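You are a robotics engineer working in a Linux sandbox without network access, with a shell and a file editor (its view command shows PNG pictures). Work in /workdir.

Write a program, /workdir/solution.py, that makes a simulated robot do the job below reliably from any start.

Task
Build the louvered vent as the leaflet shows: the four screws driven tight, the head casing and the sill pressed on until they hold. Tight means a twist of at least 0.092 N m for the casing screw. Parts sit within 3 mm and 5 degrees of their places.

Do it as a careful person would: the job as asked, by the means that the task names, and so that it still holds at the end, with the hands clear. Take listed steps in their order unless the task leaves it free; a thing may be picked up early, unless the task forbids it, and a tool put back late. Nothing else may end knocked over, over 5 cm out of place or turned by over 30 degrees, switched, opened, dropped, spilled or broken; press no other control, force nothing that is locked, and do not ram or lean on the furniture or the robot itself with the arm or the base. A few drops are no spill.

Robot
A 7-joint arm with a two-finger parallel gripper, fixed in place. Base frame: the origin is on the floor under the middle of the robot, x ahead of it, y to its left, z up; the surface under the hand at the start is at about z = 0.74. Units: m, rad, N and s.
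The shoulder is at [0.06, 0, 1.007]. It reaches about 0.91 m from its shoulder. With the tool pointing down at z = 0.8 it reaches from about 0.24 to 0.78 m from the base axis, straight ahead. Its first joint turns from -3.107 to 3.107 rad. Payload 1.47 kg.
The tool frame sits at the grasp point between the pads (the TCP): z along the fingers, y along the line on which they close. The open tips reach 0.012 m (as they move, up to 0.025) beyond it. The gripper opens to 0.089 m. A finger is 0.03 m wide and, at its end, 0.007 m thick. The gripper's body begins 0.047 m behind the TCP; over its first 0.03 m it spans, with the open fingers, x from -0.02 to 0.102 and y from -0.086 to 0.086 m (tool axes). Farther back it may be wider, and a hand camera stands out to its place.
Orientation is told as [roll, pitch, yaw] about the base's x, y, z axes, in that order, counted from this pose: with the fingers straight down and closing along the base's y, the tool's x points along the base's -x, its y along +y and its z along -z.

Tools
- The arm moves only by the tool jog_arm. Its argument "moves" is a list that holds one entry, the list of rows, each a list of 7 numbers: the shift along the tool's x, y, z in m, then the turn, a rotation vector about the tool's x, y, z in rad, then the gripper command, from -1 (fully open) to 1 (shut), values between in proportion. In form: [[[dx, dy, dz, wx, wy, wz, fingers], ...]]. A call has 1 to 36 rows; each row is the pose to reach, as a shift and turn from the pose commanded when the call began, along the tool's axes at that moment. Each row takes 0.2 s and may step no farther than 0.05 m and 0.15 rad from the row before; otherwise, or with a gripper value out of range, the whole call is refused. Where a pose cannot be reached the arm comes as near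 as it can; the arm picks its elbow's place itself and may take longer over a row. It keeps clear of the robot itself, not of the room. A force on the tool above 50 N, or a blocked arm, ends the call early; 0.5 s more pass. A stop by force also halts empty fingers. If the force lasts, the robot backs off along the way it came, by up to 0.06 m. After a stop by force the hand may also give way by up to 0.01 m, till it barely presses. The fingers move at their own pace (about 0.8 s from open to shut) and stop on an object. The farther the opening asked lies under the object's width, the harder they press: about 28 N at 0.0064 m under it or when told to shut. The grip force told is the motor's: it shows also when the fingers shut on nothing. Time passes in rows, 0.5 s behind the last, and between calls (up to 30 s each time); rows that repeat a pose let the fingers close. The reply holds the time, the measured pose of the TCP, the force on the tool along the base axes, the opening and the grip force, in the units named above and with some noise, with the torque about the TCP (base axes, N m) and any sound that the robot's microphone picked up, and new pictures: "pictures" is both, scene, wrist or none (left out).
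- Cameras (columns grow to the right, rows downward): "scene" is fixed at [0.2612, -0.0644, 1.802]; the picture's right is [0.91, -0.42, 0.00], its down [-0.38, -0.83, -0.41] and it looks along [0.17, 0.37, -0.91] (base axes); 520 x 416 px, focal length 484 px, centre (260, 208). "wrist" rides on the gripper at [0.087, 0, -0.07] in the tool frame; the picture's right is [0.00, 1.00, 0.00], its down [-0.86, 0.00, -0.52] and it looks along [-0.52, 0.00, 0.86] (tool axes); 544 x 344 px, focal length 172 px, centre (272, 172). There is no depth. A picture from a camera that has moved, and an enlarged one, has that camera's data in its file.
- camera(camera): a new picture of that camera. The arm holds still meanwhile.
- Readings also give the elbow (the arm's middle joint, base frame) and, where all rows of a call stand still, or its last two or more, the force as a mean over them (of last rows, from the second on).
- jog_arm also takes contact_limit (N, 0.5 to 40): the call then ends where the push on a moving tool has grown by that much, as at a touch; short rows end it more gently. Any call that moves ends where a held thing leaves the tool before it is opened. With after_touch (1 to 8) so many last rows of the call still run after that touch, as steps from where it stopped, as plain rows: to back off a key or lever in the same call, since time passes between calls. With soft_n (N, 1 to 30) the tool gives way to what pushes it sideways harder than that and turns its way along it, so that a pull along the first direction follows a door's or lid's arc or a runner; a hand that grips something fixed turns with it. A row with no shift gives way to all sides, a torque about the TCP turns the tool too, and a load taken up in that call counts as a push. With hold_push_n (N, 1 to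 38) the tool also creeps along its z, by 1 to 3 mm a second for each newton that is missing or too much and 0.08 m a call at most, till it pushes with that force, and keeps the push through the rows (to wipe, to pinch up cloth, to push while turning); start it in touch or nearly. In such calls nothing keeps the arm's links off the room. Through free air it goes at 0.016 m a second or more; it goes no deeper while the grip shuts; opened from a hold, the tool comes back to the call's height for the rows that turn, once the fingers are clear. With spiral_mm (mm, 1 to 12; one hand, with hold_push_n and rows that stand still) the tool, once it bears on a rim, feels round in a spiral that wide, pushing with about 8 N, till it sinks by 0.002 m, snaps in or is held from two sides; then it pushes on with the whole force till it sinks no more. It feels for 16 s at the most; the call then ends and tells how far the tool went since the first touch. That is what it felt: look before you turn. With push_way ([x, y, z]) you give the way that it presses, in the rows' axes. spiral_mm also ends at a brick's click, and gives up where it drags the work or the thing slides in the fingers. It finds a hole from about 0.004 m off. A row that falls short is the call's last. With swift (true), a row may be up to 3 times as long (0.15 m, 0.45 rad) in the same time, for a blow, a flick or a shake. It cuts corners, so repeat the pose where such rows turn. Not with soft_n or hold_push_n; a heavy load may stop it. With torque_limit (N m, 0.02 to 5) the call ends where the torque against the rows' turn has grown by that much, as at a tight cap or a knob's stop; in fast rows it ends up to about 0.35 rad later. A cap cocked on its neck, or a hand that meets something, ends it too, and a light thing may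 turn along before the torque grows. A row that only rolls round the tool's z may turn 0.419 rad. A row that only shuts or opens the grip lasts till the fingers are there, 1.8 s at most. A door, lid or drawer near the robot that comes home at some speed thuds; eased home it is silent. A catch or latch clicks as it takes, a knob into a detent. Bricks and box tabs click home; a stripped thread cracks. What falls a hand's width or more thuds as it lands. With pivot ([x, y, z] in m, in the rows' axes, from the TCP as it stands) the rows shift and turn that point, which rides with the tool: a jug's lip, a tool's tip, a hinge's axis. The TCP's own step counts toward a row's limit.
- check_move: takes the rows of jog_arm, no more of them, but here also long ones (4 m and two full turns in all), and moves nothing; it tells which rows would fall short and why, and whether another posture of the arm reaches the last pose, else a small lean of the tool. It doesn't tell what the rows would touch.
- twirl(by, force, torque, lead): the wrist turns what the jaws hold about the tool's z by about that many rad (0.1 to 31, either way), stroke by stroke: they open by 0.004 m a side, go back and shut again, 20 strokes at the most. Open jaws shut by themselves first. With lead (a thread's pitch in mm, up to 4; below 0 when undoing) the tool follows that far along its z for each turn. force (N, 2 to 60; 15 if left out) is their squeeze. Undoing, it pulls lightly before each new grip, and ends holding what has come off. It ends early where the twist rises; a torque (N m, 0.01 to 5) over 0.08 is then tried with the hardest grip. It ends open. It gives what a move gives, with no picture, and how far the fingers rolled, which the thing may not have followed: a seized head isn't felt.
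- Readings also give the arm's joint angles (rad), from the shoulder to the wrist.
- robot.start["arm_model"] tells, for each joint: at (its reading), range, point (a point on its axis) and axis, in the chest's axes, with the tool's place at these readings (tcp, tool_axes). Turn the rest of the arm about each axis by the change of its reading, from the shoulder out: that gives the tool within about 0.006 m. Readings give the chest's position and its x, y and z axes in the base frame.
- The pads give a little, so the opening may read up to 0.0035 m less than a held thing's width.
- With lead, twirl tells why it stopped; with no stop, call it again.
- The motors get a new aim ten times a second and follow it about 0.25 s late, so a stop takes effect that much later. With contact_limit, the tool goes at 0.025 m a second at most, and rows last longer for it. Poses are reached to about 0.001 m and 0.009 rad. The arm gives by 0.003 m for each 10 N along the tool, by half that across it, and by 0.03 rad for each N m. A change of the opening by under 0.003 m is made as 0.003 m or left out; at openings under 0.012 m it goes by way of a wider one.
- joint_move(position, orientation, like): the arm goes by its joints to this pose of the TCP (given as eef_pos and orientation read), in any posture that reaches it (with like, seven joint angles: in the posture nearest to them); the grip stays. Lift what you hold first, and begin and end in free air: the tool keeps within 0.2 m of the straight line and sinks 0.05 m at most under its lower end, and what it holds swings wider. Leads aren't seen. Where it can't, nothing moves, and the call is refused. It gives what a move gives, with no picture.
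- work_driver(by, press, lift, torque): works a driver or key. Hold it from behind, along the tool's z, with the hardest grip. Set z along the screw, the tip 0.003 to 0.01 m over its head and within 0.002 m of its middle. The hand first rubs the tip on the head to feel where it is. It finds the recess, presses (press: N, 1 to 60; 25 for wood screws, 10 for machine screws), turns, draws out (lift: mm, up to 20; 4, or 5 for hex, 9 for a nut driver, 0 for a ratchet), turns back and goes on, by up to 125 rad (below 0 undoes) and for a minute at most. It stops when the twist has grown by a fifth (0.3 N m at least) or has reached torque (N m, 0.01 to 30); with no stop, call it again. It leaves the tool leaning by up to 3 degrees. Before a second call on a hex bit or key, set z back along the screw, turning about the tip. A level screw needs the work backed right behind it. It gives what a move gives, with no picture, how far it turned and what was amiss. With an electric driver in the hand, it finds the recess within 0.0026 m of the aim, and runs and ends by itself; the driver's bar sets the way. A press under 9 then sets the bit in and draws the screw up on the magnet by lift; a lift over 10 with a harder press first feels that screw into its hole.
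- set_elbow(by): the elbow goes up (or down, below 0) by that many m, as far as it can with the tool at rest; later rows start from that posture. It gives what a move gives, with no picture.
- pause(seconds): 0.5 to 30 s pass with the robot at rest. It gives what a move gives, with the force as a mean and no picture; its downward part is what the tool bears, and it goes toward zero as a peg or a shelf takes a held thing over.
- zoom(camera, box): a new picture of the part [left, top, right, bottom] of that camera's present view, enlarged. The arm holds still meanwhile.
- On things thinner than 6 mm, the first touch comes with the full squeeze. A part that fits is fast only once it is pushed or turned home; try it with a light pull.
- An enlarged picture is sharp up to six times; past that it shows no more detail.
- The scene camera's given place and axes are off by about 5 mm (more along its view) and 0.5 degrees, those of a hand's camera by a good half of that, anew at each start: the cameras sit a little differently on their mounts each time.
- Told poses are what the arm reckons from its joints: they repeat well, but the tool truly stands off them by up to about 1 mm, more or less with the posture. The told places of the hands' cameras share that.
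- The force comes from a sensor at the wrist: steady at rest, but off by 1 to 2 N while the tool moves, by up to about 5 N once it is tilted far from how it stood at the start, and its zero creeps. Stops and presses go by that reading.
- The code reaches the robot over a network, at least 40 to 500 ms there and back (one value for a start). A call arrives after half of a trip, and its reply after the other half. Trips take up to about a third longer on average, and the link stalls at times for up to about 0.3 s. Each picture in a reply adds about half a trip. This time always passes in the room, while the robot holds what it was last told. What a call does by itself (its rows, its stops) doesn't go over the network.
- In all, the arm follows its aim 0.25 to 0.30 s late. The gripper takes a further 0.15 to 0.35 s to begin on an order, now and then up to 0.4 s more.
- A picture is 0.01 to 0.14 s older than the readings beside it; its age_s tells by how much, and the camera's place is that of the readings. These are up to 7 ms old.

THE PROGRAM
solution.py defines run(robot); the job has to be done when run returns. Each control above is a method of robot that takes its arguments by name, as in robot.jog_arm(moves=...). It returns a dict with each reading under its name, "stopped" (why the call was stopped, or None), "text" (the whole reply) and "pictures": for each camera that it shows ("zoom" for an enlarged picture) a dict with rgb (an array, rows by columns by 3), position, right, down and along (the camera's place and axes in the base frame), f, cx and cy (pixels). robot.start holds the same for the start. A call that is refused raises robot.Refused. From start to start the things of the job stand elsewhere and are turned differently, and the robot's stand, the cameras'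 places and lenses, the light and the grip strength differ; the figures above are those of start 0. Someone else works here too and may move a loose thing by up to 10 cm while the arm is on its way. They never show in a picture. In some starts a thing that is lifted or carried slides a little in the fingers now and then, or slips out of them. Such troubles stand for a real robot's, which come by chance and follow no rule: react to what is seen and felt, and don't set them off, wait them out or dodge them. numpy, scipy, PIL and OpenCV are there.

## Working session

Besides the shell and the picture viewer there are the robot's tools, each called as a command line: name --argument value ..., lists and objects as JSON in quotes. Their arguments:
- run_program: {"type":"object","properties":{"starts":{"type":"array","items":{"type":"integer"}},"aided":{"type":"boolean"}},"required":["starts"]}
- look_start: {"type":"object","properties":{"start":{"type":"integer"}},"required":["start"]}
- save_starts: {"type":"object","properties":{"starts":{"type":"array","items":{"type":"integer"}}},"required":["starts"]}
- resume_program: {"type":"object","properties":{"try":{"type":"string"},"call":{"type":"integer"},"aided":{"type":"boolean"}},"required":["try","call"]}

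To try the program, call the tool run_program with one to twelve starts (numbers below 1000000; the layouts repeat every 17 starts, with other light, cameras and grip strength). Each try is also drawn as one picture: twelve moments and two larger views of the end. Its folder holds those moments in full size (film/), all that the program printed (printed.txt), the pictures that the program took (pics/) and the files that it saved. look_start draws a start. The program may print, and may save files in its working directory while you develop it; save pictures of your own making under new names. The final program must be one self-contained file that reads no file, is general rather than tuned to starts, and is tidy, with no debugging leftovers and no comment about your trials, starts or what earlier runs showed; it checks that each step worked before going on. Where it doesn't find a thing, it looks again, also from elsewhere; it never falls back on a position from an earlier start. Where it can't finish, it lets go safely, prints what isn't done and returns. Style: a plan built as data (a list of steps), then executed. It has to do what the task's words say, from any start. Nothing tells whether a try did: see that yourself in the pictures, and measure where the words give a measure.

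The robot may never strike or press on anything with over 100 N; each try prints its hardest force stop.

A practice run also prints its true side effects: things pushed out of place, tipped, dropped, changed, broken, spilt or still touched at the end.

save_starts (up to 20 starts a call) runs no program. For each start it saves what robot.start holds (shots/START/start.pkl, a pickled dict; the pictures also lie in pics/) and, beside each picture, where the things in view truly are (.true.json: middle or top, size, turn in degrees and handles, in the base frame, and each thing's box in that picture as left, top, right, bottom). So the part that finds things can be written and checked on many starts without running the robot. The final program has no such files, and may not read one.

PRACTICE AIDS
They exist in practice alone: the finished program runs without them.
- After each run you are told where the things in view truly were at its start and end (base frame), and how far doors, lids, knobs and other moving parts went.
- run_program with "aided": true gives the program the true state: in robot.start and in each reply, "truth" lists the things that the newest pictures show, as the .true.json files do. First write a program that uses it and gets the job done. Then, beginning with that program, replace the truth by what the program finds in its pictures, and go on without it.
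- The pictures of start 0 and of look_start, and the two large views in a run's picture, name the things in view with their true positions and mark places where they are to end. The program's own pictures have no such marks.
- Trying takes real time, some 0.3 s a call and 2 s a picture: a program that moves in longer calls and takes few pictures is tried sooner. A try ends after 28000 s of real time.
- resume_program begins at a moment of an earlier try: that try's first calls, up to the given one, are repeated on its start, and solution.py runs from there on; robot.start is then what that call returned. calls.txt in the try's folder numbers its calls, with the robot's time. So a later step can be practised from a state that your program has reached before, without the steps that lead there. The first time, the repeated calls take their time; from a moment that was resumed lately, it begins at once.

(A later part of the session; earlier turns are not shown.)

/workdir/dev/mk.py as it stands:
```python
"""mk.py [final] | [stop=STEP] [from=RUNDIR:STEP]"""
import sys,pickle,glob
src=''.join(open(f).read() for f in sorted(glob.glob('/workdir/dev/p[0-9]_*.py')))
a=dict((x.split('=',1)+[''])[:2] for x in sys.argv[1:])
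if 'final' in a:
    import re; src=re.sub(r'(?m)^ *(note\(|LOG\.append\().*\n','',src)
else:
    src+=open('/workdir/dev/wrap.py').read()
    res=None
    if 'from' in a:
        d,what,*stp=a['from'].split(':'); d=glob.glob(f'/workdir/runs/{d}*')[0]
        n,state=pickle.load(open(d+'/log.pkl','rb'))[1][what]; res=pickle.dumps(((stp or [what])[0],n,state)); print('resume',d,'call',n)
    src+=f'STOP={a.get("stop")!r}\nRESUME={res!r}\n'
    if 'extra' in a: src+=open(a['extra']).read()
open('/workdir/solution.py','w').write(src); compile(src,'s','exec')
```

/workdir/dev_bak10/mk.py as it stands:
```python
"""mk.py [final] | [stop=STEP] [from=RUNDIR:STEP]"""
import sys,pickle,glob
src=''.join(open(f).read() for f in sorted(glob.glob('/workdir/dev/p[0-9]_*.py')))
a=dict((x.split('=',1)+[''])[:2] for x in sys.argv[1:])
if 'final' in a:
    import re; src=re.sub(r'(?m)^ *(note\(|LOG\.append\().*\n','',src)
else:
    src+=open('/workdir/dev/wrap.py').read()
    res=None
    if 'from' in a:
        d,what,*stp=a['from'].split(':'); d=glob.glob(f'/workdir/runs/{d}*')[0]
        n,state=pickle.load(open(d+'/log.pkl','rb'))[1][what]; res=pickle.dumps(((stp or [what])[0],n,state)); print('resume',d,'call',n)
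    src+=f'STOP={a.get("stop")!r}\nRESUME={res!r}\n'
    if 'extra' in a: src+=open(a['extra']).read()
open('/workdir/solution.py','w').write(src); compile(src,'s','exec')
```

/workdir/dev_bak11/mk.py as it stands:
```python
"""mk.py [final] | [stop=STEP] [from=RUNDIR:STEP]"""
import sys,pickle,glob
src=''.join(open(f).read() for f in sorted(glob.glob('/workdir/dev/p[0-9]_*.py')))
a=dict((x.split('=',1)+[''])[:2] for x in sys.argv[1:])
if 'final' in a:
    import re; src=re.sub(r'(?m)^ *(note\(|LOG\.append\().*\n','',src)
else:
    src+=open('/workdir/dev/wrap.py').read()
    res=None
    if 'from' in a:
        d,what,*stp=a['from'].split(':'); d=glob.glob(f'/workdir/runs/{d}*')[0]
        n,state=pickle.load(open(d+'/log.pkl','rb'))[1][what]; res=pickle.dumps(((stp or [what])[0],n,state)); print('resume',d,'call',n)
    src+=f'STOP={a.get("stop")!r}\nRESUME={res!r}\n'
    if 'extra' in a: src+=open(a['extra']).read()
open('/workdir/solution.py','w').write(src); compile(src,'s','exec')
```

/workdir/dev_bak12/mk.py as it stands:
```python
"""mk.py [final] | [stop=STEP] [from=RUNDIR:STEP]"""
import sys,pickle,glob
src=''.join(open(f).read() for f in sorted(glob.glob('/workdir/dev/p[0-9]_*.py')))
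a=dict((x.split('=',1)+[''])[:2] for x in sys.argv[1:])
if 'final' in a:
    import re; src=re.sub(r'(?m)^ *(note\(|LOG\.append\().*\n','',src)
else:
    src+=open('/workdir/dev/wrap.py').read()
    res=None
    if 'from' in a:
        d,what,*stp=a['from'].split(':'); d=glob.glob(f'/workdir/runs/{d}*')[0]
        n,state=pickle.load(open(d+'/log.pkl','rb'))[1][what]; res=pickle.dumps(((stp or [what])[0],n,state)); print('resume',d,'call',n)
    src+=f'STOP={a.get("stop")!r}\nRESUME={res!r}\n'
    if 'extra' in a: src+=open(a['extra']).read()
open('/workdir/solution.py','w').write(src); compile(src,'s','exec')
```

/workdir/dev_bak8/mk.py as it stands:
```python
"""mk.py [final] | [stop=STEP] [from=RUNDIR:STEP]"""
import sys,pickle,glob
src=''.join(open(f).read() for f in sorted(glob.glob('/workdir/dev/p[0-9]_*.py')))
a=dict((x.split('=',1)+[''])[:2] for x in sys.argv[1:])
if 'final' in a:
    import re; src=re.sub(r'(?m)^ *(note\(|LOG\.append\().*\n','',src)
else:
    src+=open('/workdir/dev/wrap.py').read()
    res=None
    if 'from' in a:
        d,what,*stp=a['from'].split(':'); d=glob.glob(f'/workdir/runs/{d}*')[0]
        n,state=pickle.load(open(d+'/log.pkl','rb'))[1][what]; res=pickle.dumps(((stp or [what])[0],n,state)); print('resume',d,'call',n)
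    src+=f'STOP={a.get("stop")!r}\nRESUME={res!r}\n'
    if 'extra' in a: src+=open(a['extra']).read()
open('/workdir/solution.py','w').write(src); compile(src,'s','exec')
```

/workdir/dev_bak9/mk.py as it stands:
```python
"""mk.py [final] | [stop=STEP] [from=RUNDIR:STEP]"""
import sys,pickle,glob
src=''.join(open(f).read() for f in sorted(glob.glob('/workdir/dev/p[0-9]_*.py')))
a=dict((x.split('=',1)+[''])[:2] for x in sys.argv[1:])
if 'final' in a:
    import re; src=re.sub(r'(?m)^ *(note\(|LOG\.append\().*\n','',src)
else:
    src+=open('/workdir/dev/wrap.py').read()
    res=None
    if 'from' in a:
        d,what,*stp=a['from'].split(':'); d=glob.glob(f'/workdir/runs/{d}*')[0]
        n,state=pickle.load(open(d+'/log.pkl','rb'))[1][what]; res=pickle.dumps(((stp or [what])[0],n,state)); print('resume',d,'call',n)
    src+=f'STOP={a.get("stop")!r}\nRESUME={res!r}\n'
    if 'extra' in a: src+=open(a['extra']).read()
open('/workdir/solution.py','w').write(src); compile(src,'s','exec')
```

```bash
cd /workdir; grep -v "search thin" runs/119_start166/log.txt | cut -c1-170 | sed -n '5,120p'
```

```text
[434]    fit screw share 0.03 at [  57.1 -277.2    3.4] d [ 0.  -1.9 -0.4] [0. 0. 0.]
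[435]    fit screw share 0.05 at [  38.4 -275.5    0. ] d [7.3 2.8 0. ] [ 0.   0.  -6.1]
[435]    fit screw share 0.13 at [  49.7 -275.8    0. ] d [ 4.5 -1.6  0. ] [ 0.  0. -5.]
[435]    fit screw share 0.03 at [  36.1 -277.2    3.4] d [-0.   1.4 -0.3] [0. 0. 0.]
[440]    fit screw share 0.02 at [193.6 -71.3   0. ] d [ 0.9 -0.2  0. ] [ 0.  0. -0.]
[440]    fit screw share 0.32 at [217.  -70.2   0. ] d [-0.9  4.5  0. ] [  0.    0.  -12.6]
[440]    fit screw share 0.71 at [198.3 -70.    3.5] d [ 0.  -0.  -1.3] [0. 0. 0.]
[443]    fit screw share 0.02 at [193.6 -71.3   0. ] d [0.9 0.7 0. ] [0.  0.  0.5]
[443]    fit screw share 0.24 at [216.4 -71.8   0. ] d [-0.5  1.9  0. ] [ 0.   0.  -6.2]
[443]    fit screw share 0.53 at [198.  -70.6   3.4] d [ 0.   1.  -0.9] [0. 0. 0.]
[443] PRINT stand screw 4: no screw was found
[446]    search cream [('0.36', 222, -97), ('0.25', 366, -207), ('0.23', 351, -56)]
[447]    fit head casing share 0.46 at [219.7 -95.6   0. ] d [-1.3 -2.   0. ] [0. 0. 1.]
[447]    fit head casing share 0.35 at [225.2 -97.1   0. ] d [-0.1 -3.6  0. ] [0.  0.  0.3]
[450]    search dark [('0.73', 360, -137), ('0.61', 362, -169), ('0.60', 355, -107)]
[451]    fit sill share 0.62 at [ 359.2 -135.2    0. ] d [1.6 0.3 0. ] [0.  0.  1.5]
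[451]    fit sill share 0.62 at [ 359.2 -135.2    0. ] d [-1.6 -0.3  0. ] [0.  0.  1.5]
[454]    DRAG [-14.9  -1.5   0. ] 1.0
[458]     jog_arm {'contact_limit': 2} stop: stopped in row 13: touch [] F [0.7, -0.4, 0.9] M [0.05, 0.07, -0.02] gap 0.0 z 0.7905
[458]    feel short 4.2 tcp [ 359.1 -135.8   51.2] q [-0.   0.3  0.1  2.2 -0.1  0.6  2.4]
[459]     jog_arm {'hold_push_n': 4} stop:  [] F [1.1, -1.7, 4.7] M [-0.01, 0.06, 0.01] gap 0.0 z 0.7905
[474]    fit screw share 0.09 at [ 165.  -275.7    0. ] d [ 1.9 -2.7  0. ] [0.  0.  2.8]
[474]    fit screw share 0.07 at [ 144.  -275.6    0. ] d [0.1 1.7 0. ] [0.  0.  2.7]
[474]    fit screw share 0.06 at [ 162.4 -277.1    3.3] d [ 0.  -1.1  0.1] [0. 0. 0.]
[475]    fit screw share 0.12 at [ 133.5 -275.5    0. ] d [-0.4  3.1  0. ] [ 0.  0. -6.]
[475]    fit screw share 0.18 at [ 156.  -275.6    0. ] d [ 1.2 -0.9  0. ] [ 0.   0.  -5.4]
[475]    fit screw share 0.05 at [ 137.2 -277.     3.2] d [0.  1.3 1.4] [0. 0. 0.]
[478]    fit screw share 0.03 at [193.8 -71.5   0. ] d [ 0.1 -0.3  0. ] [ 0.   0.  -0.6]
[478]    fit screw share 0.20 at [217.1 -73.    0. ] d [-0.3 -2.6  0. ] [0. 0. 8.]
[478]    fit screw share 0.71 at [198.5 -71.8   3.4] d [ 0.   0.3 -0.3] [0. 0. 0.]
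[479] PRINT stand screw 4: no way to push the screw over
[482]    search cream [('0.59', 222, -99), ('0.31', 39, -74), ('0.28', -3, -75)]
[483]    fit head casing share 0.99 at [222.5 -97.7   0. ] d [-1.6  0.5  0. ] [0. 0. 1.]
[483]    fit head casing share 0.44 at [223.5 -97.6   0. ] d [ 1.7 -1.6  0. ] [0. 0. 1.]
[489]    feel short -0.2 tcp [222.2 -98.1  24.9] q [ 0.1  0.3  0.3  2.3 -0.2  0.5 -0.3]
[490]    shut head casing True 41.3 tool z [  -0.    0. -100.]
[490]    draw out [(array([0., 0., 3.]), np.float64(0.0)), (array([ 0.,  0., 78.]), np.float64(0.0))] 0.039000000000000076 [ 0.2 -0.1 -0.3]
[491]    feel short 0.1 tcp [222.4 -97.9  28. ] q [ 0.1  0.3  0.3  2.3 -0.2  0.5 -0.3]
[492]    feel short -0.1 tcp [222.5 -98.2 103.2] q [ 0.1  0.1  0.3  2.3 -0.1  0.7 -0.4]
[493]     jog_arm {} stop: stopped in row 17: the held thing left the tool; the commanded pose is now the measured one ['heard: thud'] F [-0.2, -0.8, 2.1] M [0.05, 0.02, 
[493]    FOLLOW stopped in row 17: the held thing left the tool; the commanded pose is now the measured one q [  40.  -13.   54.  275.   14.   53. -155.] want [  91.  -10
[494] PRINT stand screw 4: the head casing slipped out of the fingers
[510]    UNWIND [-0.2 -0.3  0.6  2.3  0.2  0.8 -0.2] [ 0.4 -0.3  0.   2.4  0.   0.8 -0. ] took 1.5
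[513]    fit screw share 0.42 at [190.9 -72.1   0. ] d [ 0.6 -0.4  0. ] [ 0.   0.  -0.1]
[513]    fit screw share 0.27 at [168.7 -73.1   0. ] d [ 0.2 -0.1  0. ] [ 0.  0. -4.]
[513]    fit screw share 1.00 at [186.3 -71.7   3.4] d [ 0.  -0.9 -0.8] [0. 0. 0.]
[517]    feel short 0.4 tcp [187.2 -86.3  43.4] q [ 0.4  0.3  0.   2.3 -0.   0.6 -1.6]
[518]    feel short -0.9 tcp [193.3 -63.1  43.1] q [ 0.4  0.3  0.   2.2 -0.   0.6 -1.6]
[522]    fit screw share 0.96 at [194.9 -65.1   0. ] d [-0.5 -0.2  0. ] [ 0.   0.  -0.4]
[522]    fit screw share 0.48 at [203.5 -43.7   0. ] d [0.5 0.6 0. ] [ 0.   0.  -1.5]
[522]    fit screw share 0.71 at [196.5 -60.4   3.3] d [0. 0. 0.] [0. 0. 0.]
[523]    SWEEP [ -0. -80.   0.] [ 0.  0. -1.] 0.7335102141010981
[527]     jog_arm {'contact_limit': 2} stop: stopped in row 10: touch [] F [0.2, -0.3, 0.5] M [0.04, 0.04, -0.01] gap 0.0 z 0.7639
[527]    feel short 2.6 tcp [199.7 -30.2  24.6] q [ 0.3  0.4  0.1  2.1 -0.1  0.6  1.3]
[529]     jog_arm {'contact_limit': 5} stop: stopped in row 2: touch [] F [-0.2, -0.3, 1.9] M [0.02, 0.08, -0.02] gap 0.0 z 0.7679
[529]    feel short 2.9 tcp [ 200.6 -107.5   28.6] q [ 0.3  0.3  0.1  2.4 -0.1  0.5  1.3]
[533]    fit screw share 1.00 at [ 190.3 -126.2    0. ] d [0.4 0.1 0. ] [ 0.   0.  -1.9]
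[533]    fit screw share 0.53 at [ 207.1 -110.6    0. ] d [-0.3  0.8  0. ] [ 0.   0.  -2.4]
[533]    fit screw share 0.46 at [ 195.4 -121.3    3.6] d [ 0. -0. -3.] [0. 0. 0.]
[534]    PINCH 0.028452365234813988 -25.0 0.0
[537]    fit screw share 0.94 at [ 190.1 -126.8    0. ] d [-0.6 -0.3  0. ] [ 0.   0.  -0.8]
[539]     jog_arm {'contact_limit': 2} stop: stopped in row 7: touch [] F [0.3, -0.6, 0.7] M [0.05, 0.11, -0.01] gap 0.0282 z 0.7647
[539]    feel short 3.4 tcp [ 204.3 -119.7   25.4] q [ 0.5  0.2 -0.1  2.4  0.1  0.5 -2.3]
[541]    shut screw True 3.8 tool z [   0.    0. -100.]
[545]     jog_arm {'contact_limit': 2.5} stop: stopped in row 7: touch [] F [0.6, -0.6, 0.7] M [0.05, 0.1, -0.01] gap 0.0038 z 0.7658
[545]    feel short 3.6 tcp [ 221.5 -115.3   26.5] q [ 1.1  0.3 -0.7  2.4  0.4  0.5  1.6]
[549]    UNWIND [ 1.2 -0.5 -0.8  2.4 -0.5  0.9  0.4] [ 0.3 -0.4  0.   2.5  0.   0.8 -0. ] took 1.7999999999999545
[552]    fit screw share 0.91 at [ 234.1 -127.     0. ] d [ 0.3 -0.4  0. ] [0.  0.  0.7]
[552]    fit screw share 0.51 at [ 217.3 -111.2    0. ] d [-0.4  0.5  0. ] [ 0.   0.  -0.9]
[552]    fit screw share 0.77 at [ 230.7 -123.3    3.4] d [ 0.  -0.7 -0.9] [0. 0. 0.]
[553]    PINCH 0.02 0.0 54.99999999999999
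[556]    fit screw share 0.63 at [ 234.2 -127.7    0. ] d [-0.5  0.5  0. ] [ 0.   0.  -0.4]
[558]     jog_arm {'contact_limit': 2} stop: stopped in row 7: touch [] F [0.7, -1.6, 1.4] M [0.0, 0.08, 0.06] gap 0.0198 z 0.7667
[558]    feel short 3.9 tcp [ 242.8 -134.4   27.1] q [ 0.2  0.5 -0.3  2.3  1.3  1.2 -2.7]
[560]    shut screw True 9.0 tool z [-60.  56. -57.]
[564]    feel short -0.1 tcp [108.5 -52.2  94.7] q [ 0.6  0.6  0.   1.7 -0.   1.4  0. ]
[568]    fit screw head share 1.00 at [105.3 -73.9  63. ] d [0.  0.3 0. ] [0. 0. 0.]
[568] == drive screw 1 t 906.3
[568] PRINT exit
```

```bash
cd /workdir/dev; python3 mk.py
```

```text
(no output)
```

run_program --starts '[165,175,176,177,178,179,180,181,182,183,184,185]'

```text
start 165: the program ran to its end; ended at 1111 s after 603 calls; force stops 0; side effects: none; picture: runs/120_start165/film.png
truly, at the start (base frame, m): louver slat middle [0.161, 0.373, 0.774], turned 45.0 degrees; louver slat middle [0.181, 0.393, 0.774], turned 45.0 degrees; louver slat middle [0.201, 0.413, 0.774], turned 45.0 degrees; louver slat middle [0.221, 0.433, 0.774], turned 45.0 degrees; louver slat middle [0.241, 0.452, 0.774], turned 45.0 degrees; louver slat middle [0.26, 0.472, 0.774], turned 45.0 degrees; louver slat middle [0.28, 0.492, 0.774], turned 45.0 degrees; louver slat middle [0.3, 0.512, 0.774], turned 45.0 degrees; louver slat middle [0.32, 0.532, 0.774], turned 45.0 degrees; side casing middle [0.302, 0.157, 0.746], turned -45.0 degrees; side casing middle [0.439, 0.146, 0.746], turned -42.0 degrees; head casing middle [0.587, -0.011, 0.755], turned -49.0 degrees; dark sill middle [0.643, -0.035, 0.753], turned -45.0 degrees; casing screw middle [0.613, 0.113, 0.743], turned 97.0 degrees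; casing screw middle [0.726, -0.18, 0.743], turned -11.0 degrees; casing screw middle [0.626, -0.133, 0.743], turned -117.0 degrees
truly, at the end (base frame, m): louver slat middle [0.42, 0.366, 0.767], turned 135.0 degrees; louver slat middle [0.579, 0.208, 0.767], turned 135.0 degrees; louver slat middle [0.558, 0.227, 0.767], turned -45.0 degrees; louver slat middle [0.539, 0.247, 0.767], turned -45.0 degrees; louver slat middle [0.519, 0.266, 0.767], turned -45.0 degrees; louver slat middle [0.499, 0.287, 0.767], turned -45.0 degrees; louver slat middle [0.48, 0.307, 0.767], turned -45.0 degrees; louver slat middle [0.46, 0.326, 0.767], turned -45.0 degrees; louver slat middle [0.44, 0.346, 0.767], turned -45.0 degrees; side casing middle [0.447, 0.234, 0.796], turned 135.0 degrees; side casing middle [0.552, 0.338, 0.796], turned -45.0 degrees; head casing middle [0.616, 0.169, 0.805], turned -45.0 degrees; dark sill middle [0.389, 0.397, 0.804], turned -45.0 degrees; vent frame middle [0.499, 0.286, 0.769], turned -45.0 degrees; electric cross screwdriver middle [0.7, 0.142, 0.899], turned -37.0 degrees; way bar (green end pushed in: it drives in; red: o middle [0.697, 0.139, 0.848], slid to 0.005 (shut -0.005, open 0.005)
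truly, parts that move: way bar (green end pushed in: it drives in; red: o slides from -5 (shut) to 5 (open) mm: 5 at the start, 5 to 5 on the way, 5 at the end
[603] The vent is built.

start 175: the program ran to its end; ended at 991 s after 569 calls; force stops 0; side effects: none; picture: runs/120_start175/film.png
truly, at the start (base frame, m): louver slat middle [0.161, 0.444, 0.774], turned 45.0 degrees; louver slat middle [0.181, 0.464, 0.774], turned 45.0 degrees; louver slat middle [0.201, 0.484, 0.774], turned 45.0 degrees; louver slat middle [0.221, 0.503, 0.774], turned 45.0 degrees; louver slat middle [0.241, 0.523, 0.774], turned 45.0 degrees; louver slat middle [0.26, 0.543, 0.774], turned 45.0 degrees; louver slat middle [0.28, 0.563, 0.774], turned 45.0 degrees; louver slat middle [0.3, 0.583, 0.774], turned 45.0 degrees; louver slat middle [0.32, 0.602, 0.774], turned 45.0 degrees; side casing middle [0.328, 0.215, 0.746], turned -47.0 degrees; side casing middle [0.345, 0.295, 0.746], turned -48.0 degrees; head casing middle [0.591, 0.105, 0.755], turned -45.0 degrees; dark sill middle [0.695, 0.054, 0.753], turned -45.0 degrees; casing screw middle [0.697, -0.082, 0.743], turned 103.0 degrees; vent frame middle [0.499, 0.357, 0.769], turned -45.0 degrees
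truly, at the end (base frame, m): louver slat middle [0.42, 0.437, 0.767], turned -45.0 degrees; louver slat middle [0.578, 0.279, 0.767], turned -45.0 degrees; louver slat middle [0.558, 0.298, 0.767], turned -45.0 degrees; louver slat middle [0.539, 0.318, 0.767], turned -45.0 degrees; louver slat middle [0.519, 0.338, 0.767], turned -45.0 degrees; louver slat middle [0.499, 0.358, 0.767], turned -45.0 degrees; louver slat middle [0.479, 0.378, 0.767], turned -45.0 degrees; louver slat middle [0.459, 0.397, 0.767], turned -45.0 degrees; louver slat middle [0.44, 0.418, 0.767], turned -45.0 degrees; side casing middle [0.447, 0.306, 0.796], turned -45.0 degrees; side casing middle [0.551, 0.41, 0.796], turned -45.0 degrees; head casing middle [0.616, 0.241, 0.805], turned -45.0 degrees; dark sill middle [0.389, 0.468, 0.804], turned -45.0 degrees; vent frame middle [0.499, 0.357, 0.769], turned -45.0 degrees; vent leaflet middle [0.619, 0.549, 0.873], turned -41.0 degrees; electric cross screwdriver middle [0.783, 0.244, 0.899], turned -46.0 degrees
truly, parts that move: way bar (green end pushed in: it drives in; red: o slides from -5 (shut) to 5 (open) mm: 5 at the start, 5 to 5 on the way, 5 at the end
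[569] The vent is built.

start 176: the program ran to its end; ended at 1071 s after 614 calls; force stops 0; side effects: none; picture: runs/120_start176/film.png
truly, at the start (base frame, m): louver slat middle [0.091, 0.515, 0.774], turned 45.0 degrees; louver slat middle [0.11, 0.535, 0.774], turned 45.0 degrees; louver slat middle [0.13, 0.554, 0.774], turned 45.0 degrees; louver slat middle [0.15, 0.574, 0.774], turned 45.0 degrees; louver slat middle [0.17, 0.594, 0.774], turned 45.0 degrees; louver slat middle [0.19, 0.614, 0.774], turned 45.0 degrees; louver slat middle [0.209, 0.634, 0.774], turned 45.0 degrees; louver slat middle [0.229, 0.653, 0.774], turned 45.0 degrees; louver slat middle [0.249, 0.673, 0.774], turned 45.0 degrees; side casing middle [0.197, 0.334, 0.746], turned -47.0 degrees; side casing middle [0.365, 0.277, 0.746], turned -50.0 degrees; head casing middle [0.54, 0.151, 0.755], turned -43.0 degrees; dark sill middle [0.56, 0.09, 0.753], turned -46.0 degrees; vent frame middle [0.428, 0.428, 0.769], turned -45.0 degrees
truly, at the end (base frame, m): louver slat middle [0.349, 0.507, 0.767], turned -45.0 degrees; louver slat middle [0.507, 0.349, 0.767], turned -45.0 degrees; louver slat middle [0.488, 0.369, 0.767], turned -45.0 degrees; louver slat middle [0.468, 0.389, 0.767], turned -45.0 degrees; louver slat middle [0.448, 0.409, 0.767], turned -45.0 degrees; louver slat middle [0.429, 0.429, 0.767], turned -45.0 degrees; louver slat middle [0.409, 0.448, 0.767], turned -45.0 degrees; louver slat middle [0.389, 0.468, 0.767], turned -45.0 degrees; louver slat middle [0.369, 0.488, 0.767], turned -45.0 degrees; side casing middle [0.481, 0.48, 0.796], turned -45.0 degrees; side casing middle [0.376, 0.376, 0.796], turned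 135.0 degrees; head casing middle [0.545, 0.311, 0.805], turned -45.0 degrees; dark sill middle [0.318, 0.538, 0.804], turned -45.0 degrees; vent frame middle [0.428, 0.428, 0.769], turned -45.0 degrees; electric cross screwdriver middle [0.705, 0.299, 0.899], turned -24.0 degrees; vent leaflet middle [0.576, 0.615, 0.873], turned -35.0 degrees
truly, parts that move: way bar (green end pushed in: it drives in; red: o slides from -5 (shut) to 5 (open) mm: 5 at the start, 5 to 5 on the way, 5 at the end; electric cross screwdriver shaft turns from 0 (shut) to 360 (open) degrees: -0.1 at the start, -7501.8 to -0.1 on the way, -7501.8 at the end
[399] stand screw 4: the screw is no longer seen where it was
[556] sill: the arm was stopped on its way: fell short
[614] The vent is built.

start 177: the program ran to its end; ended at 1052 s after 593 calls; force stops 0; side effects: none; picture: runs/120_start177/film.png
truly, at the start (base frame, m): louver slat middle [0.126, 0.409, 0.774], turned 45.0 degrees; louver slat middle [0.146, 0.428, 0.774], turned 45.0 degrees; louver slat middle [0.166, 0.448, 0.774], turned 45.0 degrees; louver slat middle [0.185, 0.468, 0.774], turned 45.0 degrees; louver slat middle [0.205, 0.488, 0.774], turned 45.0 degrees; louver slat middle [0.225, 0.508, 0.774], turned 45.0 degrees; louver slat middle [0.245, 0.527, 0.774], turned 45.0 degrees; louver slat middle [0.265, 0.547, 0.774], turned 45.0 degrees; louver slat middle [0.284, 0.567, 0.774], turned 45.0 degrees; side casing middle [0.306, 0.164, 0.746], turned -45.0 degrees; side casing middle [0.34, 0.254, 0.746], turned -48.0 degrees; head casing middle [0.555, 0.053, 0.755], turned -45.0 degrees; dark sill middle [0.654, 0.06, 0.753], turned -47.0 degrees; vent frame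 middle [0.463, 0.322, 0.769], turned -45.0 degrees
truly, at the end (base frame, m): louver slat middle [0.384, 0.401, 0.767], turned 135.0 degrees; louver slat middle [0.543, 0.243, 0.767], turned -45.0 degrees; louver slat middle [0.523, 0.262, 0.767], turned -45.0 degrees; louver slat middle [0.503, 0.283, 0.767], turned -45.0 degrees; louver slat middle [0.484, 0.303, 0.767], turned -45.0 degrees; louver slat middle [0.464, 0.323, 0.767], turned -45.0 degrees; louver slat middle [0.444, 0.342, 0.767], turned -45.0 degrees; louver slat middle [0.424, 0.361, 0.767], turned -45.0 degrees; louver slat middle [0.404, 0.381, 0.767], turned -45.0 degrees; side casing middle [0.411, 0.27, 0.796], turned -45.0 degrees; side casing middle [0.516, 0.374, 0.796], turned 135.0 degrees; head casing middle [0.581, 0.205, 0.805], turned -45.0 degrees; dark sill middle [0.353, 0.432, 0.804], turned -45.0 degrees; vent frame middle [0.464, 0.322, 0.769], turned -45.0 degrees; electric cross screwdriver middle [0.773, 0.226, 0.899], turned -35.0 degrees; way bar (green end pushed in: it drives in; red: o middle [0.77, 0.223, 0.848], slid to 0.005 (shut -0.005, open 0.005)
truly, parts that move: way bar (green end pushed in: it drives in; red: o slides from -5 (shut) to 5 (open) mm: 5 at the start, 5 to 5 on the way, 5 at the end; electric cross screwdriver shaft turns from 0 (shut) to 360 (open) degrees: 0 at the start, -7606.5 to 0 on the way, -7606.4 at the end
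[593] The vent is built.

start 178: the program ran to its end; ended at 1310 s after 690 calls; force stops 0; side effects: none; picture: runs/120_start178/film.png
truly, at the start (base frame, m): louver slat middle [0.428, 0.45, 0.774], turned 0.0 degrees; louver slat middle [0.456, 0.45, 0.774], turned 0.0 degrees; louver slat middle [0.484, 0.45, 0.774], turned 0.0 degrees; louver slat middle [0.512, 0.45, 0.774], turned 0.0 degrees; louver slat middle [0.54, 0.45, 0.774], turned 0.0 degrees; louver slat middle [0.568, 0.45, 0.774], turned 0.0 degrees; louver slat middle [0.596, 0.45, 0.774], turned 0.0 degrees; louver slat middle [0.624, 0.45, 0.774], turned 0.0 degrees; louver slat middle [0.652, 0.45, 0.774], turned 0.0 degrees; side casing middle [0.366, 0.27, 0.746], turned 92.0 degrees; side casing middle [0.45, 0.17, 0.746], turned -99.0 degrees; head casing middle [0.515, -0.089, 0.755], turned -100.0 degrees; dark sill middle [0.381, -0.256, 0.753], turned 11.0 degrees; casing screw middle [0.461, -0.223, 0.743], turned 162.0 degrees; casing screw middle [0.411, -0.003, 0.743], turned 147.0 degrees; casing screw middle [0.656, -0.347, 0.743], turned 16.0 degrees
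truly, at the end (base frame, m): louver slat middle [0.606, 0.262, 0.767], turned -90.0 degrees; louver slat middle [0.605, 0.038, 0.767], turned -90.0 degrees; louver slat middle [0.606, 0.094, 0.767], turned -90.0 degrees; louver slat middle [0.606, 0.066, 0.767], turned 90.0 degrees; louver slat middle [0.606, 0.122, 0.767], turned -90.0 degrees; louver slat middle [0.606, 0.15, 0.767], turned -90.0 degrees; louver slat middle [0.606, 0.178, 0.767], turned -90.0 degrees; louver slat middle [0.606, 0.206, 0.767], turned -90.0 degrees; louver slat middle [0.606, 0.234, 0.767], turned -90.0 degrees; side casing middle [0.532, 0.15, 0.796], turned -90.0 degrees; side casing middle [0.68, 0.15, 0.796], turned -90.0 degrees; head casing middle [0.606, -0.015, 0.805], turned -90.0 degrees; dark sill middle [0.606, 0.306, 0.804], turned 90.0 degrees; vent frame middle [0.606, 0.15, 0.769], turned -90.0 degrees; electric cross screwdriver middle [0.761, -0.161, 0.899], turned -123.0 degrees; vent leaflet middle [0.891, 0.19, 0.873], turned -85.0 degrees
truly, parts that move: way bar (green end pushed in: it drives in; red: o slides from -5 (shut) to 5 (open) mm: 5 at the start, 5 to 5 on the way, 5 at the end; electric cross screwdriver shaft turns from 0 (shut) to 360 (open) degrees: -3692.3 at the start, -7441.4 to -3692.3 on the way, -7441.4 at the end
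[59] slat 1: the slat slipped out of the fingers
[178] slat 6: the slat does not go into its grooves
[182] slat 6: the slat slipped out of the fingers
[565] drive screw 3: the screw is not tight
[627] sill: the sill slipped out of the fingers
[690] The vent is built.

start 179: the program ran to its end; ended at 1152 s after 609 calls; force stops 0; side effects: none; picture: runs/120_start179/film.png
truly, at the start (base frame, m): louver slat middle [0.378, 0.15, 0.774], turned 0.0 degrees; louver slat middle [0.406, 0.15, 0.774], turned 0.0 degrees; louver slat middle [0.434, 0.15, 0.774], turned 0.0 degrees; louver slat middle [0.462, 0.15, 0.774], turned 0.0 degrees; louver slat middle [0.49, 0.15, 0.774], turned 0.0 degrees; louver slat middle [0.518, 0.15, 0.774], turned 0.0 degrees; louver slat middle [0.546, 0.15, 0.774], turned 0.0 degrees; louver slat middle [0.574, 0.15, 0.774], turned 0.0 degrees; louver slat middle [0.602, 0.15, 0.774], turned 0.0 degrees; side casing middle [0.346, -0.115, 0.746], turned -91.0 degrees; side casing middle [0.409, -0.129, 0.746], turned -87.0 degrees; head casing middle [0.43, -0.404, 0.755], turned -90.0 degrees; dark sill middle [0.402, -0.501, 0.753], turned 92.0 degrees; electric cross screwdriver middle [0.618, -0.418, 0.899], turned -88.0 degrees; way bar (green end pushed in: it drives in; red: o middle [0.613, -0.418, 0.848], slid to 0.005 (shut -0.005, open 0.005); cross screwdriver middle [0.622, -0.501, 0.841], turned -88.0 degrees
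truly, at the end (base frame, m): louver slat middle [0.556, -0.038, 0.767], turned 90.0 degrees; louver slat middle [0.555, -0.262, 0.767], turned 90.0 degrees; louver slat middle [0.555, -0.234, 0.767], turned -90.0 degrees; louver slat middle [0.555, -0.206, 0.767], turned -90.0 degrees; louver slat middle [0.555, -0.178, 0.767], turned -90.0 degrees; louver slat middle [0.555, -0.15, 0.767], turned -90.0 degrees; louver slat middle [0.556, -0.122, 0.767], turned -90.0 degrees; louver slat middle [0.556, -0.094, 0.767], turned -90.0 degrees; louver slat middle [0.556, -0.066, 0.767], turned -90.0 degrees; side casing middle [0.481, -0.15, 0.796], turned -90.0 degrees; side casing middle [0.63, -0.15, 0.796], turned 90.0 degrees; head casing middle [0.556, -0.315, 0.805], turned -90.0 degrees; dark sill middle [0.556, 0.006, 0.804], turned 90.0 degrees; vent frame middle [0.556, -0.15, 0.769], turned -90.0 degrees; electric cross screwdriver middle [0.621, -0.416, 0.899], turned -87.0 degrees; vent leaflet middle [0.76, -0.1, 0.873], turned -92.0 degrees
truly, parts that move: way bar (green end pushed in: it drives in; red: o slides from -5 (shut) to 5 (open) mm: 5 at the start, 5 to 5 on the way, 5 at the end; electric cross screwdriver shaft turns from 0 (shut) to 360 (open) degrees: -0.7 at the start, -7473.4 to -0.7 on the way, -7473.4 at the end
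[353] stand screw 3: the screw is no longer seen where it was
[609] The vent is built.

start 180: the program ran to its end; ended at 1093 s after 581 calls; force stops 0; side effects: none; picture: runs/120_start180/film.png
truly, at the start (base frame, m): louver slat middle [0.126, 0.479, 0.774], turned 45.0 degrees; louver slat middle [0.146, 0.499, 0.774], turned 45.0 degrees; louver slat middle [0.166, 0.519, 0.774], turned 45.0 degrees; louver slat middle [0.185, 0.539, 0.774], turned 45.0 degrees; louver slat middle [0.205, 0.559, 0.774], turned 45.0 degrees; louver slat middle [0.225, 0.578, 0.774], turned 45.0 degrees; louver slat middle [0.245, 0.598, 0.774], turned 45.0 degrees; louver slat middle [0.265, 0.618, 0.774], turned 45.0 degrees; louver slat middle [0.284, 0.638, 0.774], turned 45.0 degrees; side casing middle [0.333, 0.217, 0.746], turned -48.0 degrees; side casing middle [0.36, 0.293, 0.746], turned -39.0 degrees; head casing middle [0.551, 0.13, 0.755], turned -66.0 degrees; dark sill middle [0.629, 0.05, 0.753], turned -49.0 degrees; vent frame middle [0.463, 0.392, 0.769], turned -45.0 degrees
truly, at the end (base frame, m): louver slat middle [0.384, 0.472, 0.767], turned -45.0 degrees; louver slat middle [0.543, 0.313, 0.767], turned -45.0 degrees; louver slat middle [0.523, 0.333, 0.767], turned -45.0 degrees; louver slat middle [0.503, 0.353, 0.767], turned -45.0 degrees; louver slat middle [0.484, 0.373, 0.767], turned -45.0 degrees; louver slat middle [0.464, 0.392, 0.767], turned -45.0 degrees; louver slat middle [0.444, 0.413, 0.767], turned -45.0 degrees; louver slat middle [0.424, 0.432, 0.767], turned -45.0 degrees; louver slat middle [0.405, 0.452, 0.767], turned -45.0 degrees; side casing middle [0.412, 0.34, 0.796], turned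 -45.0 degrees; side casing middle [0.516, 0.445, 0.796], turned 135.0 degrees; head casing middle [0.581, 0.276, 0.805], turned -45.0 degrees; dark sill middle [0.354, 0.503, 0.804], turned 135.0 degrees; vent frame middle [0.464, 0.392, 0.769], turned -45.0 degrees; electric cross screwdriver middle [0.757, 0.247, 0.899], turned -55.0 degrees; way bar (green end pushed in: it drives in; red: o middle [0.753, 0.245, 0.848], slid to 0.005 (shut -0.005, open 0.005)
truly, parts that move: way bar (green end pushed in: it drives in; red: o slides from -5 (shut) to 5 (open) mm: 5 at the start, 5 to 5 on the way, 5 at the end; electric cross screwdriver shaft turns from 0 (shut) to 360 (open) degrees: 0.5 at the start, -7487.9 to 0.5 on the way, -7487.9 at the end
[248] near side casing: the side casing slipped out of the fingers
[581] The vent is built.

start 181: the program ran to its end; ended at 999 s after 577 calls; force stops 0; side effects: none; picture: runs/120_start181/film.png
truly, at the start (base frame, m): louver slat middle [0.161, 0.373, 0.774], turned 45.0 degrees; louver slat middle [0.181, 0.393, 0.774], turned 45.0 degrees; louver slat middle [0.201, 0.413, 0.774], turned 45.0 degrees; louver slat middle [0.221, 0.433, 0.774], turned 45.0 degrees; louver slat middle [0.241, 0.452, 0.774], turned 45.0 degrees; louver slat middle [0.26, 0.472, 0.774], turned 45.0 degrees; louver slat middle [0.28, 0.492, 0.774], turned 45.0 degrees; louver slat middle [0.3, 0.512, 0.774], turned 45.0 degrees; louver slat middle [0.32, 0.532, 0.774], turned 45.0 degrees; side casing middle [0.321, 0.152, 0.746], turned -50.0 degrees; side casing middle [0.369, 0.213, 0.746], turned -45.0 degrees; head casing middle [0.598, 0.023, 0.755], turned -43.0 degrees; dark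 sill middle [0.669, -0.022, 0.753], turned -31.0 degrees; casing screw middle [0.526, 0.089, 0.743], turned 165.0 degrees; vent frame middle [0.499, 0.286, 0.769], turned -45.0 degrees; vent leaflet middle [0.69, 0.464, 0.873], turned -49.0 degrees
truly, at the end (base frame, m): louver slat middle [0.419, 0.366, 0.767], turned 135.0 degrees; louver slat middle [0.577, 0.208, 0.767], turned -45.0 degrees; louver slat middle [0.558, 0.228, 0.767], turned -45.0 degrees; louver slat middle [0.538, 0.248, 0.767], turned -45.0 degrees; louver slat middle [0.518, 0.267, 0.767], turned -45.0 degrees; louver slat middle [0.499, 0.287, 0.767], turned -45.0 degrees; louver slat middle [0.479, 0.307, 0.767], turned -45.0 degrees; louver slat middle [0.459, 0.327, 0.767], turned -45.0 degrees; louver slat middle [0.439, 0.347, 0.767], turned -45.0 degrees; side casing middle [0.446, 0.235, 0.796], turned -45.0 degrees; side casing middle [0.551, 0.34, 0.796], turned 135.0 degrees; head casing middle [0.616, 0.17, 0.805], turned -45.0 degrees; dark sill middle [0.388, 0.397, 0.804], turned -45.0 degrees; vent frame middle [0.499, 0.287, 0.769], turned -45.0 degrees; vent leaflet middle [0.69, 0.464, 0.873], turned -49.0 degrees; electric cross screwdriver middle [0.803, 0.137, 0.899], turned -30.0 degrees
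truly, parts that move: way bar (green end pushed in: it drives in; red: o slides from -5 (shut) to 5 (open) mm: 5 at the start, 5 to 5 on the way, 5 at the end; electric cross screwdriver shaft turns from 0 (shut) to 360 (open) degrees: -0.1 at the start, -7522.9 to -0.1 on the way, -7522.9 at the end
[577] The vent is built.

start 182: the program ran to its end; ended at 1206 s after 575 calls; force stops 0; side effects: none; picture: runs/120_start182/film.png
truly, at the start (base frame, m): louver slat middle [0.161, 0.373, 0.774], turned 45.0 degrees; louver slat middle [0.181, 0.393, 0.774], turned 45.0 degrees; louver slat middle [0.201, 0.413, 0.774], turned 45.0 degrees; louver slat middle [0.221, 0.433, 0.774], turned 45.0 degrees; louver slat middle [0.241, 0.452, 0.774], turned 45.0 degrees; louver slat middle [0.26, 0.472, 0.774], turned 45.0 degrees; louver slat middle [0.28, 0.492, 0.774], turned 45.0 degrees; louver slat middle [0.3, 0.512, 0.774], turned 45.0 degrees; louver slat middle [0.32, 0.532, 0.774], turned 45.0 degrees; side casing middle [0.302, 0.157, 0.746], turned -45.0 degrees; side casing middle [0.439, 0.146, 0.746], turned -42.0 degrees; head casing middle [0.587, -0.011, 0.755], turned -49.0 degrees; dark sill middle [0.643, -0.035, 0.753], turned -45.0 degrees; electric cross screwdriver middle [0.7, 0.144, 0.899], turned -37.0 degrees; vent frame middle [0.499, 0.286, 0.769], turned -45.0 degrees; cross screwdriver middle [0.768, 0.095, 0.841], turned -37.0 degrees
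truly, at the end (base frame, m): louver slat middle [0.42, 0.366, 0.767], turned 135.0 degrees; louver slat middle [0.578, 0.208, 0.767], turned 135.0 degrees; louver slat middle [0.558, 0.227, 0.767], turned -45.0 degrees; louver slat middle [0.538, 0.247, 0.767], turned -45.0 degrees; louver slat middle [0.519, 0.267, 0.767], turned -45.0 degrees; louver slat middle [0.499, 0.287, 0.767], turned -45.0 degrees; louver slat middle [0.48, 0.307, 0.767], turned -45.0 degrees; louver slat middle [0.459, 0.326, 0.767], turned -45.0 degrees; louver slat middle [0.44, 0.346, 0.767], turned -45.0 degrees; side casing middle [0.447, 0.234, 0.796], turned -45.0 degrees; side casing middle [0.552, 0.339, 0.796], turned -45.0 degrees; head casing middle [0.616, 0.17, 0.805], turned -45.0 degrees; dark sill middle [0.389, 0.397, 0.804], turned -45.0 degrees; vent frame middle [0.499, 0.287, 0.769], turned -45.0 degrees; electric cross screwdriver middle [0.7, 0.144, 0.899], turned -36.0 degrees; way bar (green end pushed in: it drives in; red: o middle [0.697, 0.14, 0.848], slid to 0.005 (shut -0.005, open 0.005)
truly, parts that move: way bar (green end pushed in: it drives in; red: o slides from -5 (shut) to 5 (open) mm: 5 at the start, 5 to 5 on the way, 5 at the end; electric cross screwdriver shaft turns from 0 (shut) to 360 (open) degrees: -16.7 at the start, -7556.4 to -16.7 on the way, -7556.4 at the end
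[575] The vent is built.

start 183: the program ran to its end; ended at 1006 s after 601 calls; force stops 0; side effects: none; picture: runs/120_start183/film.png
truly, at the start (base frame, m): louver slat middle [0.055, 0.479, 0.774], turned 45.0 degrees; louver slat middle [0.075, 0.499, 0.774], turned 45.0 degrees; louver slat middle [0.095, 0.519, 0.774], turned 45.0 degrees; louver slat middle [0.115, 0.539, 0.774], turned 45.0 degrees; louver slat middle [0.134, 0.559, 0.774], turned 45.0 degrees; louver slat middle [0.154, 0.578, 0.774], turned 45.0 degrees; louver slat middle [0.174, 0.598, 0.774], turned 45.0 degrees; louver slat middle [0.194, 0.618, 0.774], turned 45.0 degrees; louver slat middle [0.214, 0.638, 0.774], turned 45.0 degrees; side casing middle [0.254, 0.204, 0.746], turned -48.0 degrees; side casing middle [0.3, 0.302, 0.746], turned -46.0 degrees; head casing middle [0.48, 0.165, 0.755], turned -45.0 degrees; dark sill middle [0.551, 0.045, 0.753], turned -39.0 degrees; casing screw middle [0.452, 0.055, 0.743], turned -36.0 degrees; casing screw middle [0.495, 0.087, 0.743], turned -98.0 degrees; electric cross screwdriver middle [0.629, 0.278, 0.899], turned -55.0 degrees
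truly, at the end (base frame, m): louver slat middle [0.314, 0.472, 0.767], turned -45.0 degrees; louver slat middle [0.472, 0.313, 0.767], turned -45.0 degrees; louver slat middle [0.453, 0.334, 0.767], turned -45.0 degrees; louver slat middle [0.433, 0.353, 0.767], turned -45.0 degrees; louver slat middle [0.413, 0.372, 0.767], turned -45.0 degrees; louver slat middle [0.394, 0.393, 0.767], turned -45.0 degrees; louver slat middle [0.373, 0.412, 0.767], turned -45.0 degrees; louver slat middle [0.354, 0.433, 0.767], turned -45.0 degrees; louver slat middle [0.334, 0.452, 0.767], turned -45.0 degrees; side casing middle [0.446, 0.445, 0.796], turned 135.0 degrees; side casing middle [0.341, 0.34, 0.796], turned 135.0 degrees; head casing middle [0.51, 0.276, 0.805], turned -45.0 degrees; dark sill middle [0.283, 0.503, 0.804], turned -45.0 degrees; vent frame middle [0.393, 0.392, 0.769], turned -45.0 degrees; electric cross screwdriver middle [0.628, 0.277, 0.899], turned -55.0 degrees; way bar (green end pushed in: it drives in; red: o middle [0.625, 0.275, 0.848], slid to 0.005 (shut -0.005, open 0.005)
truly, parts that move: way bar (green end pushed in: it drives in; red: o slides from -5 (shut) to 5 (open) mm: 5 at the start, 5 to 5 on the way, 5 at the end; electric cross screwdriver shaft turns from 0 (shut) to 360 (open) degrees: 0.4 at the start, -7540.5 to 0.4 on the way, -7540.5 at the end
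[209] measure the frame once more: the frame's holes could not be measured
[251] near side casing: the side casing is no longer seen where it was
[601] The vent is built.

start 184: the program ran to its end; ended at 1207 s after 591 calls; force stops 0; side effects: none; picture: runs/120_start184/film.png
truly, at the start (base frame, m): louver slat middle [0.232, 0.515, 0.774], turned 45.0 degrees; louver slat middle [0.252, 0.535, 0.774], turned 45.0 degrees; louver slat middle [0.272, 0.554, 0.774], turned 45.0 degrees; louver slat middle [0.291, 0.574, 0.774], turned 45.0 degrees; louver slat middle [0.311, 0.594, 0.774], turned 45.0 degrees; louver slat middle [0.331, 0.614, 0.774], turned 45.0 degrees; louver slat middle [0.351, 0.634, 0.774], turned 45.0 degrees; louver slat middle [0.371, 0.653, 0.774], turned 45.0 degrees; louver slat middle [0.39, 0.673, 0.774], turned 45.0 degrees; side casing middle [0.426, 0.254, 0.746], turned -41.0 degrees; side casing middle [0.458, 0.363, 0.746], turned -41.0 degrees; head casing middle [0.659, 0.181, 0.755], turned 154.0 degrees; dark sill middle [0.765, 0.113, 0.753], turned -43.0 degrees; vent frame middle [0.569, 0.428, 0.769], turned -45.0 degrees
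truly, at the end (base frame, m): louver slat middle [0.49, 0.508, 0.767], turned -45.0 degrees; louver slat middle [0.649, 0.349, 0.767], turned -45.0 degrees; louver slat middle [0.629, 0.369, 0.767], turned -45.0 degrees; louver slat middle [0.61, 0.389, 0.767], turned -45.0 degrees; louver slat middle [0.589, 0.409, 0.767], turned -45.0 degrees; louver slat middle [0.569, 0.428, 0.767], turned -45.0 degrees; louver slat middle [0.55, 0.448, 0.767], turned -45.0 degrees; louver slat middle [0.53, 0.468, 0.767], turned -45.0 degrees; louver slat middle [0.51, 0.488, 0.767], turned -45.0 degrees; side casing middle [0.517, 0.376, 0.796], turned -45.0 degrees; side casing middle [0.622, 0.48, 0.796], turned 135.0 degrees; head casing middle [0.687, 0.311, 0.805], turned -45.0 degrees; dark sill middle [0.459, 0.538, 0.804], turned -45.0 degrees; vent frame middle [0.57, 0.428, 0.769], turned -45.0 degrees; electric cross screwdriver middle [0.874, 0.304, 0.899], turned -87.0 degrees; vent leaflet middle [0.73, 0.651, 0.873], turned -41.0 degrees
truly, parts that move: way bar (green end pushed in: it drives in; red: o slides from -5 (shut) to 5 (open) mm: 5 at the start, 5 to 5 on the way, 5 at the end; electric cross screwdriver shaft turns from 0 (shut) to 360 (open) degrees: 0.2 at the start, -7604.1 to 0.2 on the way, -7604.1 at the end
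[591] The vent is built.

start 185: the program ran to its end; ended at 1147 s after 633 calls; force stops 0; side effects: none; picture: runs/120_start185/film.png
truly, at the start (base frame, m): louver slat middle [0.328, 0.2, 0.774], turned 0.0 degrees; louver slat middle [0.356, 0.2, 0.774], turned 0.0 degrees; louver slat middle [0.384, 0.2, 0.774], turned 0.0 degrees; louver slat middle [0.412, 0.2, 0.774], turned 0.0 degrees; louver slat middle [0.44, 0.2, 0.774], turned 0.0 degrees; louver slat middle [0.468, 0.2, 0.774], turned 0.0 degrees; louver slat middle [0.496, 0.2, 0.774], turned 0.0 degrees; louver slat middle [0.524, 0.2, 0.774], turned 0.0 degrees; louver slat middle [0.552, 0.2, 0.774], turned 0.0 degrees; side casing middle [0.289, -0.032, 0.746], turned -87.0 degrees; side casing middle [0.379, -0.128, 0.746], turned -95.0 degrees; head casing middle [0.363, -0.357, 0.755], turned -79.0 degrees; dark sill middle [0.38, -0.43, 0.753], turned -90.0 degrees; vent frame middle [0.505, -0.1, 0.769], turned -90.0 degrees
truly, at the end (base frame, m): louver slat middle [0.505, 0.012, 0.767], turned 90.0 degrees; louver slat middle [0.506, -0.212, 0.767], turned 90.0 degrees; louver slat middle [0.505, -0.184, 0.767], turned 90.0 degrees; louver slat middle [0.506, -0.156, 0.767], turned 90.0 degrees; louver slat middle [0.505, -0.128, 0.767], turned -90.0 degrees; louver slat middle [0.505, -0.1, 0.767], turned -90.0 degrees; louver slat middle [0.506, -0.072, 0.767], turned -90.0 degrees; louver slat middle [0.506, -0.044, 0.767], turned -90.0 degrees; louver slat middle [0.505, -0.016, 0.767], turned -90.0 degrees; side casing middle [0.579, -0.101, 0.796], turned 90.0 degrees; side casing middle [0.431, -0.1, 0.796], turned 90.0 degrees;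 head casing middle [0.505, -0.266, 0.805], turned -90.0 degrees; dark sill middle [0.505, 0.056, 0.804], turned -90.0 degrees; vent frame middle [0.505, -0.1, 0.769], turned -90.0 degrees; vent leaflet middle [0.75, -0.08, 0.873], turned -83.0 degrees; electric cross screwdriver middle [0.586, -0.405, 0.899], turned -53.0 degrees
truly, parts that move: way bar (green end pushed in: it drives in; red: o slides from -5 (shut) to 5 (open) mm: 5 at the start, 5 to 5 on the way, 5 at the end; electric cross screwdriver shaft turns from 0 (shut) to 360 (open) degrees: -0 at the start, -7469.8 to -0 on the way, -7469.8 at the end
[259] near side casing: the side casing is no longer seen where it was
[633] The vent is built.
```

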